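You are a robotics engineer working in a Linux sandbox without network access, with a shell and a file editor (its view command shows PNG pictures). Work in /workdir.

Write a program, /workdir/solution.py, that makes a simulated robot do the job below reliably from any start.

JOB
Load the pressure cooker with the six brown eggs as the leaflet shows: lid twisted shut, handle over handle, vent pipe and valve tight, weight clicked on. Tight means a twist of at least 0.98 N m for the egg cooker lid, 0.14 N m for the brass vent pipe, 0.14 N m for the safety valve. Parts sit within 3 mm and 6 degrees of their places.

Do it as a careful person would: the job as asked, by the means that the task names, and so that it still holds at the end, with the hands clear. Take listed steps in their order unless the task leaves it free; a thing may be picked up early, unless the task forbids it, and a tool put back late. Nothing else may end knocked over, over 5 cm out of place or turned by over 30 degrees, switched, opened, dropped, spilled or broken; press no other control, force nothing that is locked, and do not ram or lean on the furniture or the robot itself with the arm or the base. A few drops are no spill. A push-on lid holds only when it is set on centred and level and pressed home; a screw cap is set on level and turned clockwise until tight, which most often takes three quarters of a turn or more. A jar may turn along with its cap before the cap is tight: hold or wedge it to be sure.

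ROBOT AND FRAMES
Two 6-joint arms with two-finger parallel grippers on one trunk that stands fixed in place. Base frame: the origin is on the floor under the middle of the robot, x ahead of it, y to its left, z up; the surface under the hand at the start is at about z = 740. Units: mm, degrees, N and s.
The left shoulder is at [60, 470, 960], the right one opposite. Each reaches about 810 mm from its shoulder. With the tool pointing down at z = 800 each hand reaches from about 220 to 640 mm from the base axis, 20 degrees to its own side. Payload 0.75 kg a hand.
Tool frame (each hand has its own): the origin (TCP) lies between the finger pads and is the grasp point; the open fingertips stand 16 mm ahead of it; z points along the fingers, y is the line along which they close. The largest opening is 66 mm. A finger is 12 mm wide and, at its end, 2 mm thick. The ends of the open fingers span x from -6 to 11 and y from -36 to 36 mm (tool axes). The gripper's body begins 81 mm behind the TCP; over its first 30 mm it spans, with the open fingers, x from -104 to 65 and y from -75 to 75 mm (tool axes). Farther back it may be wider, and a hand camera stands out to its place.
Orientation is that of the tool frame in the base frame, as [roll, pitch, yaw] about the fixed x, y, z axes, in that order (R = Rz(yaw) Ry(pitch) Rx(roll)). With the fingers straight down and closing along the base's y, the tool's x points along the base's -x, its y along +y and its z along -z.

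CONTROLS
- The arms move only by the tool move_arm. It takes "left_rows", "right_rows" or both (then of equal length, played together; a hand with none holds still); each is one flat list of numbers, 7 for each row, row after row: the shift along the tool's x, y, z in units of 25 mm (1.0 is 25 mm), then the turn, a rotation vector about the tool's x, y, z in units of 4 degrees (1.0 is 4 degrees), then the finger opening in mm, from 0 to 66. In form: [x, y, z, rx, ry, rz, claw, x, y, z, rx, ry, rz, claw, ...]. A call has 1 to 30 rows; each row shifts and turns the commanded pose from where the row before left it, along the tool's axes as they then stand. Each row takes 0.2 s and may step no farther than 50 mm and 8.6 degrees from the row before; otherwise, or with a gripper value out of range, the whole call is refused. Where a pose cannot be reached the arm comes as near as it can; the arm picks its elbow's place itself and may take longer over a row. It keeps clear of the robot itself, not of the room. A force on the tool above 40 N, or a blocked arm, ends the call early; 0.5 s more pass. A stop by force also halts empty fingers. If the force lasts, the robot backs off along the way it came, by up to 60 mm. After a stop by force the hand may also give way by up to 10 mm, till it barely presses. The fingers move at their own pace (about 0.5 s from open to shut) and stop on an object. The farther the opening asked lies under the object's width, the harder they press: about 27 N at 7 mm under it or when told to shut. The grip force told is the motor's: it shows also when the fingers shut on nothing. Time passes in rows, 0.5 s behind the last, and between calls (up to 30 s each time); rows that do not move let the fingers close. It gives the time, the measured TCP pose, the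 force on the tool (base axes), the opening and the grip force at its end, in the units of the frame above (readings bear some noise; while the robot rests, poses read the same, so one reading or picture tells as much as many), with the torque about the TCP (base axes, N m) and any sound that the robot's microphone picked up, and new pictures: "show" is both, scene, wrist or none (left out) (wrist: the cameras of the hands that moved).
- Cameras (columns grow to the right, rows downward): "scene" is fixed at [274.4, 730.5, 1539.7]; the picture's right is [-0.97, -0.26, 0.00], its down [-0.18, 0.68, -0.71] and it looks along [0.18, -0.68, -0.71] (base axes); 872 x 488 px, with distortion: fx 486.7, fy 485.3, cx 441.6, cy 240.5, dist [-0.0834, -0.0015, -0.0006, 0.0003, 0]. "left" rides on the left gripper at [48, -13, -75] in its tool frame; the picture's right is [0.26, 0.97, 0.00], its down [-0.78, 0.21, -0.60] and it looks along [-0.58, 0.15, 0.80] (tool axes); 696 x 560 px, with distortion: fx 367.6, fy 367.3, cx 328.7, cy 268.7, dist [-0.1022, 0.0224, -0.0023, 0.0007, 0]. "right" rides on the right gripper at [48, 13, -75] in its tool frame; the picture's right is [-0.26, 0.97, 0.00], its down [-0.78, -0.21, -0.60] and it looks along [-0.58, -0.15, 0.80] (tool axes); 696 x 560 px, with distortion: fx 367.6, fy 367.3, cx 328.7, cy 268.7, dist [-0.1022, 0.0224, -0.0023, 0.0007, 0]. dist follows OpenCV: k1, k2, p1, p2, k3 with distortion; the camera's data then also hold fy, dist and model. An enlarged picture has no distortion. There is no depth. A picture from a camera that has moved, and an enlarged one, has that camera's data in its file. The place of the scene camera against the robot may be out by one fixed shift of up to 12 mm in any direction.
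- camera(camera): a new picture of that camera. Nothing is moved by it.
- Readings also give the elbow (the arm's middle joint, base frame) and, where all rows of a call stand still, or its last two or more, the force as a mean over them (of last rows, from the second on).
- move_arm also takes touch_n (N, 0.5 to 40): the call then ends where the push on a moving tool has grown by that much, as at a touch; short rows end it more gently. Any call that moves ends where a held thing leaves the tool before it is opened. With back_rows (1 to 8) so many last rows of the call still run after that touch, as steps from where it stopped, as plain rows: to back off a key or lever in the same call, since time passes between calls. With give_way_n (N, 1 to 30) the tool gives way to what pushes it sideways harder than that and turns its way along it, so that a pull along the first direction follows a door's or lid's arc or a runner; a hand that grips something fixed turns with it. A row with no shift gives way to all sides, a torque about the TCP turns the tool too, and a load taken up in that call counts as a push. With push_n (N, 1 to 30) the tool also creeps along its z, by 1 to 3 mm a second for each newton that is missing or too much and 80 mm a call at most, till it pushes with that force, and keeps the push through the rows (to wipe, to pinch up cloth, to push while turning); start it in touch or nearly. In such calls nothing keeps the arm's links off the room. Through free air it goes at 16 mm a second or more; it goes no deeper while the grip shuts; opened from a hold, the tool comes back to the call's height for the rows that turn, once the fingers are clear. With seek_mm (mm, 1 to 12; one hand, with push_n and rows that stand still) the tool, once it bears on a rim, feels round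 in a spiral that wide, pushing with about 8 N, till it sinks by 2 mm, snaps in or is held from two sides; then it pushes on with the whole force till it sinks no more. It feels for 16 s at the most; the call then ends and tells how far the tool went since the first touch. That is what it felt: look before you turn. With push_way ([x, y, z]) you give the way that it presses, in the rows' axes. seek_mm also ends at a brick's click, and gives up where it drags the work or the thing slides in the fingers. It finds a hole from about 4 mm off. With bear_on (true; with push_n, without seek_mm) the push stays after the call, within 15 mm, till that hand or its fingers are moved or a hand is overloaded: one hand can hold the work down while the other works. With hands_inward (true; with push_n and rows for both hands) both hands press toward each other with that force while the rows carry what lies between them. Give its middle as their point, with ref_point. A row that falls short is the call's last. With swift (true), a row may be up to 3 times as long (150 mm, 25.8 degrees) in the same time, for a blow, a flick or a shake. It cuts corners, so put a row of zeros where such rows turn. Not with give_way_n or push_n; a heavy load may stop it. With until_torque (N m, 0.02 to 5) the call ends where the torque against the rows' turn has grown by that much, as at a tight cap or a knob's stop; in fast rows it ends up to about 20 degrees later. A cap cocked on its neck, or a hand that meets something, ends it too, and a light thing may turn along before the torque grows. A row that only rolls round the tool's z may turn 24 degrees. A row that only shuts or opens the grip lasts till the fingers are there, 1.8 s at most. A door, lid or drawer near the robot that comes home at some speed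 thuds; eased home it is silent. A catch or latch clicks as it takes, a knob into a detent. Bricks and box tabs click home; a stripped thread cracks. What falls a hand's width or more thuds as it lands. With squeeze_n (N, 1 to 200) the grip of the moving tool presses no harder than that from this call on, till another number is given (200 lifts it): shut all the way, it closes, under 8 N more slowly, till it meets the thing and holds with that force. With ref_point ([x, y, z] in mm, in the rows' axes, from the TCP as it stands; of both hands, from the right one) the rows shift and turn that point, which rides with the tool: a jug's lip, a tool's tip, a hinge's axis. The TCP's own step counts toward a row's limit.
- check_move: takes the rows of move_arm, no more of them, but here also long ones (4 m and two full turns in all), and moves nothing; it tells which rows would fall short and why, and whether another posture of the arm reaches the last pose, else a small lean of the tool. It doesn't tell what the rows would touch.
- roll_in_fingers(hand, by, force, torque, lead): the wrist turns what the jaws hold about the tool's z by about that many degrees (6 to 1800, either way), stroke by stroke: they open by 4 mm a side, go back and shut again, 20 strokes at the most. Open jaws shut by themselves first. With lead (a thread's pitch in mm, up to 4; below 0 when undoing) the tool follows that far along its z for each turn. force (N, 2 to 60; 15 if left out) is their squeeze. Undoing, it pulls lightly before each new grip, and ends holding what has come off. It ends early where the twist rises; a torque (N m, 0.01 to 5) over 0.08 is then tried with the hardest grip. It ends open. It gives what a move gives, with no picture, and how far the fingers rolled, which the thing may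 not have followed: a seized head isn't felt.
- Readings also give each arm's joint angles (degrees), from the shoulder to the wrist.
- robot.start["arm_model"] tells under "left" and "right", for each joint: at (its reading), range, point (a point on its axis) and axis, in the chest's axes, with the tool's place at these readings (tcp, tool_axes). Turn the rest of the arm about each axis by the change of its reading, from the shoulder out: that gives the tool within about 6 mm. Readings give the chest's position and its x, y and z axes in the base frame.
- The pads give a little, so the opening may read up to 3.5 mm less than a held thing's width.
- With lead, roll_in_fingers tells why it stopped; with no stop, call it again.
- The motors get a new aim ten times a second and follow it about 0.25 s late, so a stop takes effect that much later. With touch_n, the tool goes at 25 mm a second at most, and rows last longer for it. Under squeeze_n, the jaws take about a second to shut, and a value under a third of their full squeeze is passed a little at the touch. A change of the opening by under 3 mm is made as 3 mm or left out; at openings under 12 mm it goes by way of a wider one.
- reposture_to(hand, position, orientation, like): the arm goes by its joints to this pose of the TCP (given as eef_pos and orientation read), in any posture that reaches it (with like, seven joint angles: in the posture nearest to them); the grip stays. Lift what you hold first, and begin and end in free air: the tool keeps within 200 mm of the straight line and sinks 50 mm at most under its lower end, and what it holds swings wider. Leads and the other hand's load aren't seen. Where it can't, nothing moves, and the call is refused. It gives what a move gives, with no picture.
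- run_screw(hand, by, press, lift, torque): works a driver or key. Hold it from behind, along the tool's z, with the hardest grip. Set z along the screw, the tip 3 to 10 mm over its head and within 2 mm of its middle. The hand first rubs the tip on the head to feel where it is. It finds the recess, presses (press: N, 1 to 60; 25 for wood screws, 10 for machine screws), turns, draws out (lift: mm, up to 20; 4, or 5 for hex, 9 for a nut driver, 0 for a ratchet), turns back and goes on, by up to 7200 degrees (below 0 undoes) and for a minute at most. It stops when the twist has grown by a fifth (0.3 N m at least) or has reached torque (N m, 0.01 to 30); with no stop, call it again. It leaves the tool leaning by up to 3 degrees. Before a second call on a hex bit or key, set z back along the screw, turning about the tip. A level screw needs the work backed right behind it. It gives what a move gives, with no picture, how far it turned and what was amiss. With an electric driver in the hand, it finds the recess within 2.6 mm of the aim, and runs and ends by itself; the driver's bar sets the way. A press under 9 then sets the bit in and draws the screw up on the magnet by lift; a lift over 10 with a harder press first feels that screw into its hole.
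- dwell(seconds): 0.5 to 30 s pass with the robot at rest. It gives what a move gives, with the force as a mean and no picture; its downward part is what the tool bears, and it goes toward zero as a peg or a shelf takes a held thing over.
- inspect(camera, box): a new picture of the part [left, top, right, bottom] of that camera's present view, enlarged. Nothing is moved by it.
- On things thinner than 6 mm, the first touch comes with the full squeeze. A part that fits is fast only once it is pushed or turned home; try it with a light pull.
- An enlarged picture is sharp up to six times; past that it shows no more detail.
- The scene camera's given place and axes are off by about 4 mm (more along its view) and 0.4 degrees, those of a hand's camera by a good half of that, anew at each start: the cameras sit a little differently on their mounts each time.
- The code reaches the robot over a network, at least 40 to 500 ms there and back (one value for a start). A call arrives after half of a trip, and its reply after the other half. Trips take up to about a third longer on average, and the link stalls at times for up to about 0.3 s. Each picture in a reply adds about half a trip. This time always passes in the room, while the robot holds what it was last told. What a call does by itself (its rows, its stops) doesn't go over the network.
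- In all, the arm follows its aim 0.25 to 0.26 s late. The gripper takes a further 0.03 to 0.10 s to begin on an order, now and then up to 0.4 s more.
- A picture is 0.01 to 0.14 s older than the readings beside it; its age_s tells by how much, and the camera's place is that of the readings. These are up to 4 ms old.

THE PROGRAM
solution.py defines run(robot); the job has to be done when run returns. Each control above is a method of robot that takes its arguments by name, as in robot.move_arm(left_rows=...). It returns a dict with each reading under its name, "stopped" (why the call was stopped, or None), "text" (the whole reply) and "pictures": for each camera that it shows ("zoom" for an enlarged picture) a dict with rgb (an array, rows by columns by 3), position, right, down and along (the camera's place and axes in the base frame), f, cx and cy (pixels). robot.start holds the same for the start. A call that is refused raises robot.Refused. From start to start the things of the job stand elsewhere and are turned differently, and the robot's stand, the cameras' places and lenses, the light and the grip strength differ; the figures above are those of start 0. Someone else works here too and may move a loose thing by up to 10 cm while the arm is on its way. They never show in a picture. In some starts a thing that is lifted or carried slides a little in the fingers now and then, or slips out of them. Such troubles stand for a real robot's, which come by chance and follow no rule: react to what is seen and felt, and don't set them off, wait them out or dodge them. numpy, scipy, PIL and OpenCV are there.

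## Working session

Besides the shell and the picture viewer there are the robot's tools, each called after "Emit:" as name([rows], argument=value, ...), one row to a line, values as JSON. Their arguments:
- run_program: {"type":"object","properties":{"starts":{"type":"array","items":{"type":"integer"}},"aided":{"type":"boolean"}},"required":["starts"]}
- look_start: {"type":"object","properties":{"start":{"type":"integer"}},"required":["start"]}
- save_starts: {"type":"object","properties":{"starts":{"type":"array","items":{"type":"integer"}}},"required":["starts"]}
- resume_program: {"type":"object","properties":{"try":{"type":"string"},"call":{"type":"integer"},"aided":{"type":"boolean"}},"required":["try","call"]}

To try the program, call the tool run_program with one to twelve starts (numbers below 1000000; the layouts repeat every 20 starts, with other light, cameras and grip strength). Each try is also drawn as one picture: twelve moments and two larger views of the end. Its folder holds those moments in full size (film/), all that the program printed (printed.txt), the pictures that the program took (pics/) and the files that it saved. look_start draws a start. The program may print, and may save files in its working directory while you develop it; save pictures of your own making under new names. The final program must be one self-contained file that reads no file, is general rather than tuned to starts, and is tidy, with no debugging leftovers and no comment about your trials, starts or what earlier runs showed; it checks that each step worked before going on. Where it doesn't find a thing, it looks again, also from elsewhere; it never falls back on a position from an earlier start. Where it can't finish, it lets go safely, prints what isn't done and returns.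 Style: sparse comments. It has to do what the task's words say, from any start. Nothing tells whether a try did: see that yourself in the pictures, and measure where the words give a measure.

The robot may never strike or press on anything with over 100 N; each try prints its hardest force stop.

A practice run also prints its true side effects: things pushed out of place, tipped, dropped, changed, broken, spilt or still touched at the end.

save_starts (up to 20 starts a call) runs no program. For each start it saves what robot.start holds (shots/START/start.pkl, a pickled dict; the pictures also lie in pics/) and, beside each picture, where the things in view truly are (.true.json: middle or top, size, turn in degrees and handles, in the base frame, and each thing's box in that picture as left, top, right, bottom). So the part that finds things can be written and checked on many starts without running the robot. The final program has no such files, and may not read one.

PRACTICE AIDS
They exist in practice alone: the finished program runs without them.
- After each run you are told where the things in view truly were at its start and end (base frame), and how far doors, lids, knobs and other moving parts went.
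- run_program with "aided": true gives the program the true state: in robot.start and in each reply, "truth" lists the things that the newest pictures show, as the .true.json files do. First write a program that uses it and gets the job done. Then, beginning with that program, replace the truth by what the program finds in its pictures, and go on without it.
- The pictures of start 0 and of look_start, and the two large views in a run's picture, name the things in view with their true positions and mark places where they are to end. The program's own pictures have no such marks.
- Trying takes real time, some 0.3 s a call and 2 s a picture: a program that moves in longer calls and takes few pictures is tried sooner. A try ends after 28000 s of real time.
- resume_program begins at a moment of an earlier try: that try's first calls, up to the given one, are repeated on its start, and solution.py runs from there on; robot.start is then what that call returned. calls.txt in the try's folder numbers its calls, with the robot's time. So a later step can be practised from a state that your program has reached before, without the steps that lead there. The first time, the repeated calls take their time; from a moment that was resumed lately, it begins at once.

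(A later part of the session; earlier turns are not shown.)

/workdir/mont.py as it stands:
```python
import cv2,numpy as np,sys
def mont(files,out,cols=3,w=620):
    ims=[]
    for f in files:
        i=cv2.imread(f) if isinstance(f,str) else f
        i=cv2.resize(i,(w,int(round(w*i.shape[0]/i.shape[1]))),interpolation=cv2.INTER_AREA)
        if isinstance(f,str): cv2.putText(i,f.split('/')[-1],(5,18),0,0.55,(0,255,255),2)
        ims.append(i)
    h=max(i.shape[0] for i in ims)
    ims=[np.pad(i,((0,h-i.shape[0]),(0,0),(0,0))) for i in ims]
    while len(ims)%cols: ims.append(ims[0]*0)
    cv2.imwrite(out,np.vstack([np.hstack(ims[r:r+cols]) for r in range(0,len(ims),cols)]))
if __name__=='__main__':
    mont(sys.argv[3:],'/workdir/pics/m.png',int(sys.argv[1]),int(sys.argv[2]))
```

View /workdir/pics/m.png

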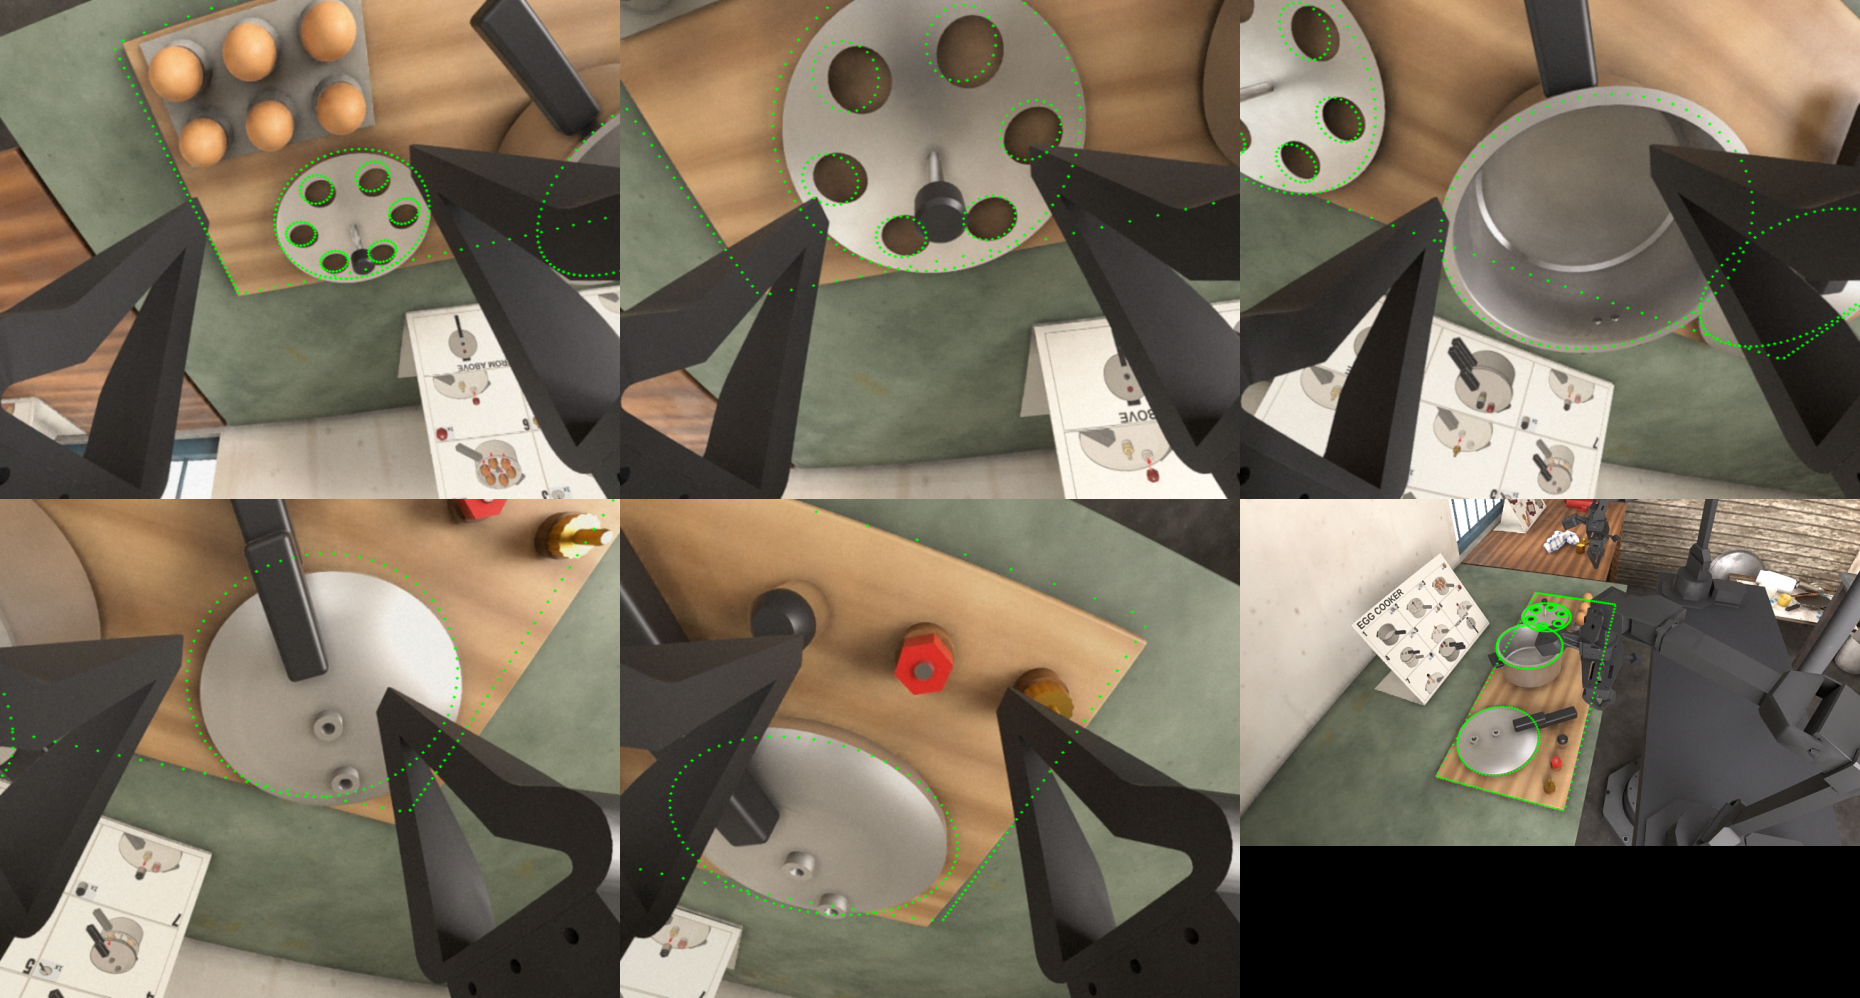

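```bash
cd /workdir; cat > dev.py <<'EOF'
import numpy as np, cv2, pickle, os, sys, time
from scipy.spatial.transform import Rotation as Rot
def Rof(o): return Rot.from_euler('xyz', o, degrees=True).as_matrix()
def rv(v): return Rot.from_rotvec(np.radians(v)).as_matrix()
def down(yaw, tilt=0): return rv([0,0,yaw]) @ rv([0,-tilt,0]) @ np.diag([-1.,1,-1])
LOG=[]
class Arm:
    def __init__(s, robot, side):
        s.r=robot; s.side=side; st=robot.start
        s.p=np.array(st[side+'_eef_pos']); s.R=Rof(st[side+'_orientation']); s.g=66 if st[side+'_gripper_force']<3 else 0
    def rows(s, p, R, step=25, rstep=6):
        p=np.array(p,float)
        r=Rot.from_matrix(s.R.T@R).as_rotvec()
        n=max(1,int(np.ceil(max(np.linalg.norm(p-s.p)/step, np.degrees(np.linalg.norm(r))/rstep))))
        d=(p-s.p)/n; out=[]
        for i in range(n):
            out+=list(s.R.T@d/25)+list(np.degrees(r)/n/4)+[s.g]
            s.R=s.R@Rot.from_rotvec(r/n).as_matrix(); s.p=s.p+d
        return [float(v) for v in out]
    def rep(s,r,tag):
        pm=np.array(r[s.side+'_eef_pos']); Rm=Rof(r[s.side+'_orientation'])
        print(tag,s.side,r['clock'],'cmd',s.p.round(1),'err',(pm-s.p).round(1),np.degrees(Rot.from_matrix(Rm@s.R.T).as_rotvec()).round(1),'F',r[s.side+'_force'],r[s.side+'_moment'],'gap',r[s.side+'_finger_gap'],r[s.side+'_gripper_force'],r['stopped'],
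              [l for l in r['text'].split('\n') if not l.startswith(('left','right','chest','clock'))])
        LOG.append((tag,s.side,s.p.copy(),s.R.copy(),r))
        if np.linalg.norm(pm-s.p)>25 or r['stopped']: s.p,s.R=pm,Rm
        return r
    def go(s,p,R=None,show='none',tag='',step=25,rstep=6,**k):
        R=s.R if R is None else R
        rows=s.rows(p,R,step,rstep)
        for i in range(0,len(rows),210):
            r=s.r.move_arm(**{s.side+'_rows':rows[i:i+210]},show=show if i+210>=len(rows) else 'none',**k)
            if r['stopped']: break
        return s.rep(r,tag)
    def grip(s,g,n=1,**k):
        s.g=g
        return s.rep(s.r.move_arm(**{s.side+'_rows':[0,0,0,0,0,0,g]*n},**k),'grip')
def save(): pickle.dump(LOG,open('log.pkl','wb'))
EOF
cat > solution.py <<'EOF'
import sys; sys.path.insert(0,'/workdir')
from dev import *
def run(robot):
    L=Arm(robot,'left'); R=Arm(robot,'right')
    L.go([330,300,950],down(0),show='wrist')
    R.go([330,-300,950],down(0),show='both')
    L.go([325,305,830],down(0,40),show='wrist')
    L.go([335,370,800],down(0,45),show='wrist')
    L.go([335,305,800],down(0,45),show='wrist')
    L.go([335,240,800],down(0,45),show='wrist')
    L.go([335,240,900],down(0,45),show='wrist')
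    L.go([430,430,900],down(-55,40))
    L.go([470,400,810],down(-55,45),show='wrist')
    L.go([520,310,830],down(-55,40),show='wrist')
    L.go([540,280,860],down(-55,10),show='wrist')
    L.go([450,200,900],down(-50,20),show='wrist')
    L.go([500,100,920],down(-50,35),show='wrist')
    L.go([380,100,900],down(-45,40),show='wrist')
    L.go([390,90,820],down(-45,45),show='wrist')
    L.go([390,90,950],down(0,10),show='wrist')
    L.go([440,200,900],down(35,0),show='wrist')
    L.go([440,200,900],down(80,0),show='wrist')
    L.go([330,400,950],down(0,0),show='wrist')
    R.go([320,-335,840],down(0,45),show='wrist')
    R.go([320,-335,950],down(0,30),show='wrist')
    R.go([520,-440,900],down(60,40),show='wrist')
    R.go([550,-410,810],down(80,45),show='wrist')
    R.go([550,-410,950],down(80,20),show='wrist')
    R.go([520,-130,930],down(60,30),show='wrist')
    R.go([510,-60,920],down(45,35),show='wrist')
    R.go([400,-130,920],down(40,0),show='wrist')
    R.go([400,-130,920],down(100,0),show='wrist')
    R.go([400,-130,920],down(-20,0),show='wrist')
    R.go([330,-400,950],down(0,0),show='both')
    save()
EOF
```

```text
(no output)
```

Emit:
run_program(starts=[2])

```text
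start 2: the program ran to its end; ended at 60 s after 30 calls; force stops 0; side effects: none; picture: runs/006_start2/film.png
truly, at the start (base frame, mm): egg rack middle [570.0, -275.0, 797.0], turned -90.0 degrees; brown egg middle [433.0, -270.0, 785.0], turned -90.0 degrees; brown egg middle [433.0, -335.0, 785.0], turned -90.0 degrees; brown egg middle [433.0, -400.0, 785.0], turned -90.0 degrees; brown egg middle [371.0, -270.0, 785.0], turned -90.0 degrees; brown egg middle [371.0, -335.0, 785.0], turned -90.0 degrees; brown egg middle [371.0, -400.0, 785.0], turned -90.0 degrees; egg cooker lid middle [502.0, 236.0, 779.0], turned -55.0 degrees; brass vent pipe middle [380.0, 370.0, 777.0], turned -90.0 degrees; safety valve middle [380.0, 305.0, 768.0], turned -90.0 degrees; whistle weight middle [380.0, 240.0, 770.0], turned -90.0 degrees; egg cooker pot middle [508.0, -51.0, 802.0], turned -50.0 degrees; cooker parts board middle [500.0, -20.0, 754.0], turned -90.0 degrees
truly, at the end (base frame, mm): egg rack middle [570.0, -275.0, 797.0], turned -90.0 degrees; brown egg middle [433.0, -270.0, 785.0], turned -90.0 degrees; brown egg middle [433.0, -335.0, 785.0], turned -90.0 degrees; brown egg middle [433.0, -400.0, 785.0], turned -90.0 degrees; brown egg middle [371.0, -270.0, 785.0], turned -90.0 degrees; brown egg middle [371.0, -335.0, 785.0], turned -90.0 degrees; brown egg middle [371.0, -400.0, 785.0], turned -90.0 degrees; egg cooker lid middle [502.0, 236.0, 779.0], turned -55.0 degrees; brass vent pipe middle [380.0, 370.0, 777.0], turned -90.0 degrees; safety valve middle [380.0, 305.0, 768.0], turned -90.0 degrees; whistle weight middle [380.0, 240.0, 770.0], turned -90.0 degrees; egg cooker pot middle [508.0, -51.0, 802.0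], turned -50.0 degrees; cooker parts board middle [500.0, -20.0, 754.0], turned -90.0 degrees
0.3  0.8 -0.4] F [7.9, -5.1, -1.0] [0.11, 0.04, -0.1] gap 66.1 0.1 None []
 left 24.9 cmd [500. 100. 920.] err [-1.8  5.8 -1.1] [-0.   0.6 -0. ] F [-6.9, 6.4, -0.1] [0.14, 0.04, -0.13] gap 66.1 0.0 None []
 left 26.4 cmd [380. 100. 900.] err [33.7 -0.3  1.7] [-0.7  3.7 -0.1] F [10.9, -0.4, -3.6] [-0.79, 0.98, 0.85] gap 66.1 0.0 None []
 left 27.8 cmd [390.  90. 820.] err [16.1  7.9 52.7] [-0.7  3.3  0.2] F [14.3, 16.5, -4.4] [-1.49, 1.69, 1.96] gap 66.1 0.1 None []
 left 29.2 cmd [390.  90. 950.] err [ 15.9   8.1 -77.5] [-15.6 -30.2 -42.5] F [-0.1, 1.1, 0.2] [-0.07, 0.0, 0.02] gap 66.1 0.1 None []
 left 30.1 cmd [440. 200. 900.] err [ -34.2 -102.1  -27.4] [ -7.2 -46.  -74.1] F [1.4, 0.3, -1.3] [-0.02, -0.04, -0.03] gap 66.1 0.0 None []
 left 31.1 cmd [440. 200. 900.] err [ -34.1 -101.9  -27.5] [  12.4  -50.8 -116.2] F [2.4, -0.1, -0.1] [-0.02, -0.04, 0.01] gap 66.1 0.1 None []
 left 32.0 cmd [330. 400. 950.] err [  73.6 -295.1  -78.9] [-18.7 -38.1 -41.2] F [12.0, 2.6, -7.6] [-0.14, -0.03, -0.04] gap 66.1 0.0 None []
 right 34.3 cmd [ 320. -335.  840.] err [3.6 3.5 5.1] [ 1.2 -0.4 -0.9] F [1.2, -0.9, 2.9] [-0.02, 0.08, 0.06] gap 66.1 0.0 None []
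 right 36.0 cmd [ 320. -335.  950.] err [-3.2 -0.  -3.3] [-0.1  0.1  0.3] F [0.3, 1.4, -4.0] [0.08, -0.02, -0.06] gap 66.1 0.2 None []
 right 39.0 cmd [ 520. -440.  900.] err [-2.8  5.5  0.3] [ 1.   0.5 -0.4] F [-6.2, 2.3, 0.4] [0.1, 0.0, -0.15] gap 66.1 0.0 None []
 right 40.5 cmd [ 550. -410.  810.] err [-1.   2.4  0.1] [ 0.8  0.7 -0.7] F [-7.8, 0.9, 2.4] [-0.1, 0.06, -0.09] gap 66.1 0.0 None []
 right 42.4 cmd [ 550. -410.  950.] err [ -2.6   2.4 -14. ] [ 0.9  1.7 -0.1] F [-0.3, -0.6, -4.1] [0.05, -0.1, 0.08] gap 66.1 0.1 None []
 right 45.5 cmd [ 520. -130.  930.] err [-2.3  0.6  0.9] [-0.   0.5  0.4] F [-7.2, -5.0, -0.7] [-0.06, 0.05, 0.11] gap 66.1 0.1 None []
 right 46.9 cmd [510. -60. 920.] err [-2.5 -1.5  0.3] [-0.4  0.5  0.6] F [-7.5, -7.0, 0.0] [-0.1, 0.07, 0.06] gap 66.1 0.0 None []
 right 48.8 cmd [ 400. -130.  920.] err [ 3.6 -0.6 -6.3] [-0.5  0.3  0.1] F [7.7, 5.9, -1.2] [0.0, -0.09, 0.14] gap 66.1 0.0 None []
 right 51.7 cmd [ 400. -130.  920.] err [ 2.4  0.1 -4.7] [-0.4  0.3 -0.8] F [6.9, 7.6, 0.1] [-0.04, 0.01, -0.08] gap 66.1 0.1 None []
 right 56.6 cmd [ 400. -130.  920.] err [ 1.5 -1.1 -4.2] [-0.8  0.4  0.1] F [4.3, 3.8, -1.6] [0.02, 0.1, 0.12] gap 66.1 0.0 None []
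 right 59.8 cmd [ 330. -400.  950.] err [1.8 4.3 0.5] [ 0.5  0.1 -0.2] F [6.5, 3.3, -0.4] [0.06, -0.02, -0.09] gap 66.1 0.1 None []
```

```bash
cd /workdir; cd runs/006_start2/pics; ls *.png | tr '\n' ' '; python3 /workdir/mont.py 4 490 $(ls *left.png | tail -n +3 | head -16)
```

```text
000_left.png 000_right.png 000_scene.png 001_left.png 002_right.png 002_scene.png 003_left.png 004_left.png 005_left.png 006_left.png 008_left.png 010_left.png 012_left.png 013_left.png 014_left.png 016_left.png 017_left.png 018_left.png 019_left.png 021_left.png 022_left.png 023_left.png 024_right.png 026_right.png 027_right.png 028_right.png 030_right.png 031_right.png 033_right.png 034_right.png 035_right.png 037_right.png 038_right.png 038_scene.png 
```

View /workdir/pics/m.png

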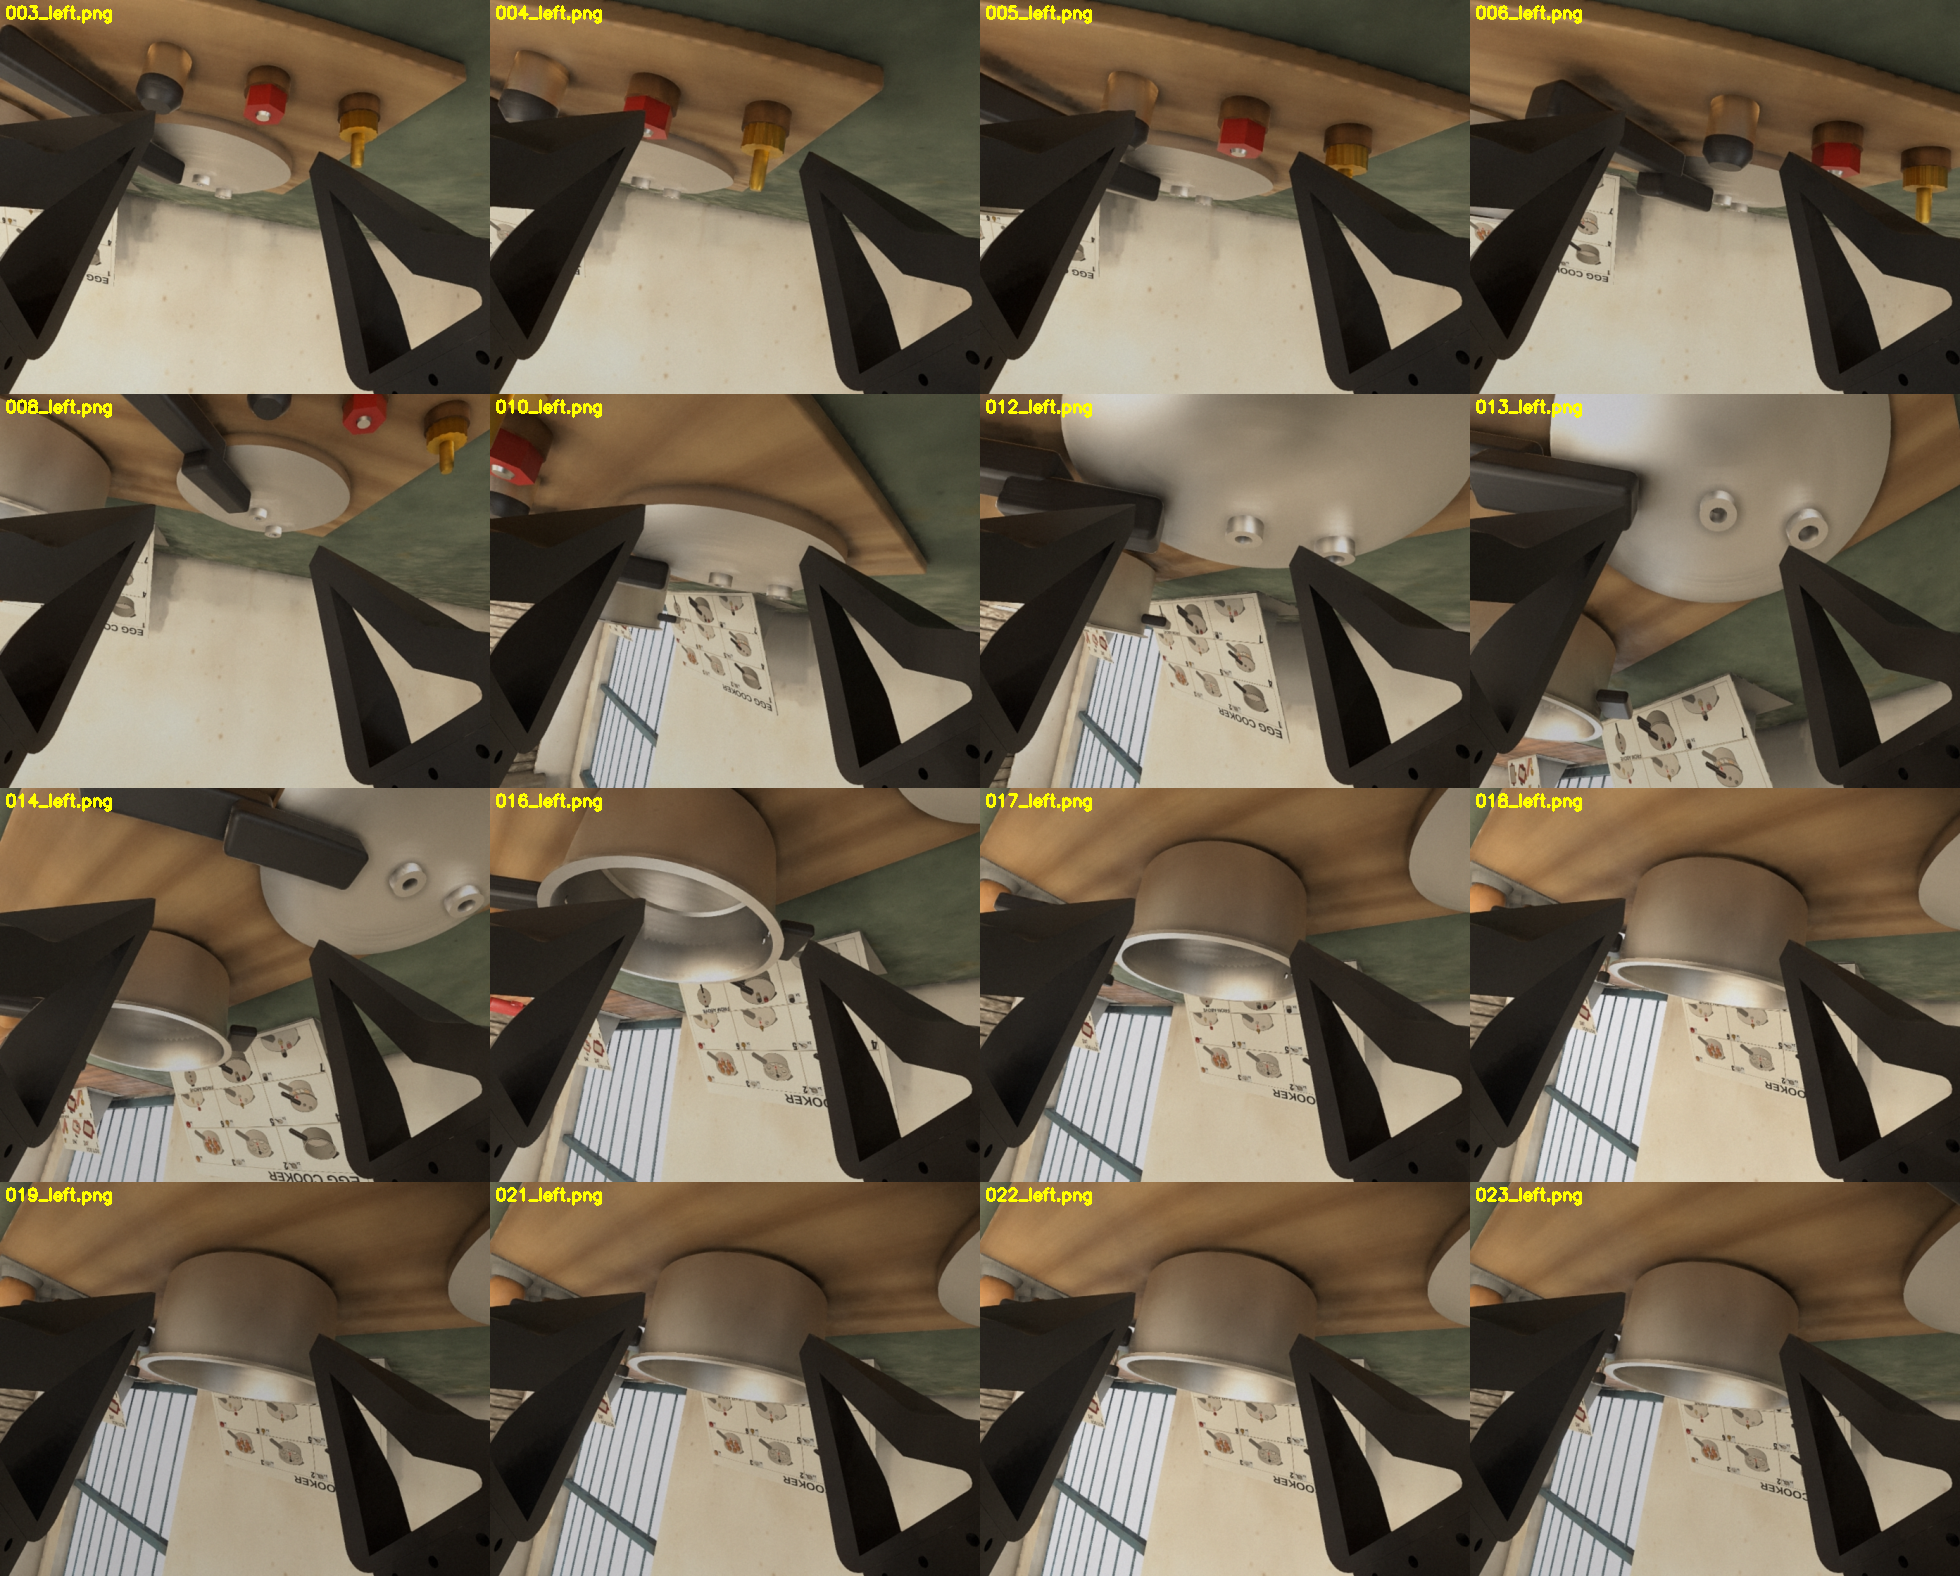

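```bash
cd /workdir; python3 -c "
import pickle
L=pickle.load(open('runs/006_start2/log.pkl','rb'))
for i in (13,14,15,18):
    r=L[i][4]; print(i,[k for k in r.keys()]) if i==14 else 0; print('\n'.join(l for l in r['text'].split('\n') if not l.startswith(('right','chest')))); print()
"; ls runs/006_start2/film
```

```text
clock: 26.4
left_eef_pos: [413.7, 99.7, 901.7]
left_orientation: [-176.1, 37.8, 137.4]
left_force: [10.9, -0.4, -3.6]
left_moment: [-0.79, 0.98, 0.85]
left_finger_gap: 66.1
left_gripper_force: 0.0
left_joint angles: [45.5, 16.6, 0.0, 108.2, -172.9, -17.4, 175.5]
left_elbow: [159.9, 368.0, 1230.0]
left hand out of reach, approached as far as the arm can: row 4 (row 4: joint 4, 6 at its end (1 is at the shoulder); short by 9.0 mm and 1.0 degrees)
left joints allow a turn about the tool's z of: [350.0, 0.0]

14 ['stopped', 'text', 'clock', 'left_eef_pos', 'left_orientation', 'left_force', 'left_moment', 'left_finger_gap', 'left_gripper_force', 'left_joint angles', 'left_elbow', 'left hand out of reach, approached as far as the arm can', 'right_eef_pos', 'right_orientation', 'right_force', 'right_moment', 'right_finger_gap', 'right_gripper_force', 'right_joint angles', 'right_elbow', "left joints allow a turn about the tool's z of", 'chest position', 'chest axes', 'pictures']
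clock: 27.8
left_eef_pos: [406.1, 97.9, 872.7]
left_orientation: [-176.1, 43.1, 137.9]
left_force: [14.3, 16.5, -4.4]
left_moment: [-1.49, 1.69, 1.96]
left_finger_gap: 66.1
left_gripper_force: 0.1
left_joint angles: [46.8, 18.9, 0.0, 114.6, -168.6, -3.3, 172.0]
left_elbow: [164.9, 358.0, 1225.0]
left hand out of reach, approached as far as the arm can: row 3 (row 3: joint 4, 6 at its end (1 is at the shoulder); short by 23.0 mm and 2.0 degrees)
left joints allow a turn about the tool's z of: [350.0, -10.0]

clock: 29.2
left_eef_pos: [405.9, 98.1, 872.5]
left_orientation: [-175.9, 43.0, 138.2]
left_force: [-0.1, 1.1, 0.2]
left_moment: [-0.07, 0.0, 0.02]
left_finger_gap: 66.1
left_gripper_force: 0.1
left_joint angles: [46.8, 18.9, 0.0, 114.6, -167.9, -3.4, 171.6]
left_elbow: [164.9, 358.0, 1225.0]
left hand out of reach, approached as far as the arm can: row 1 (row 1: joint 6 at its end (1 is at the shoulder); short by 8.0 mm and 5.0 degrees)
left joints allow a turn about the tool's z of: [350.0, -10.0]

clock: 32.0
left_eef_pos: [403.6, 104.9, 871.1]
left_orientation: [-175.9, 41.3, 138.4]
left_force: [12.0, 2.6, -7.6]
left_moment: [-0.14, -0.03, -0.04]
left_finger_gap: 66.1
left_gripper_force: 0.0
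left_joint angles: [46.4, 18.3, 0.0, 114.9, -169.8, -5.5, 173.4]
left_elbow: [163.9, 361.2, 1225.9]
left hand out of reach, approached as far as the arm can: row 1 (row 1: joint 6 at its end (1 is at the shoulder); short by 15.0 mm and 3.0 degrees)
left joints allow a turn about the tool's z of: [350.0, -10.0]

00_0s.png
01_6s.png
02_12s.png
03_18s.png
04_23s.png
05_29s.png
06_34s.png
07_40s.png
08_46s.png
09_52s.png
10_60s.png
11_60s.png
```

View /workdir/runs/006_start2/pics/038_scene.png

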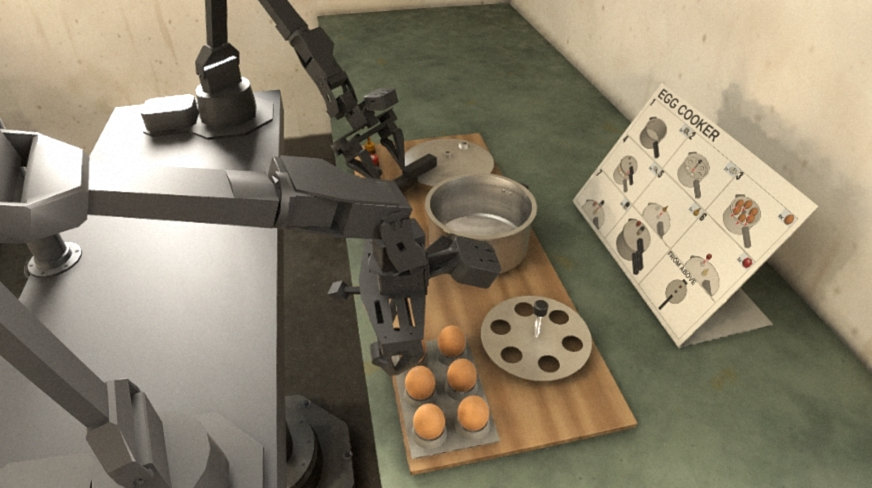

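```bash
cd /workdir
cd runs/006_start2/pics; python3 /workdir/mont.py 4 490 024_right.png 026_right.png 027_right.png 028_right.png 030_right.png 031_right.png 033_right.png 034_right.png 035_right.png 037_right.png 038_right.png 002_right.png
```

```text
(no output)
```

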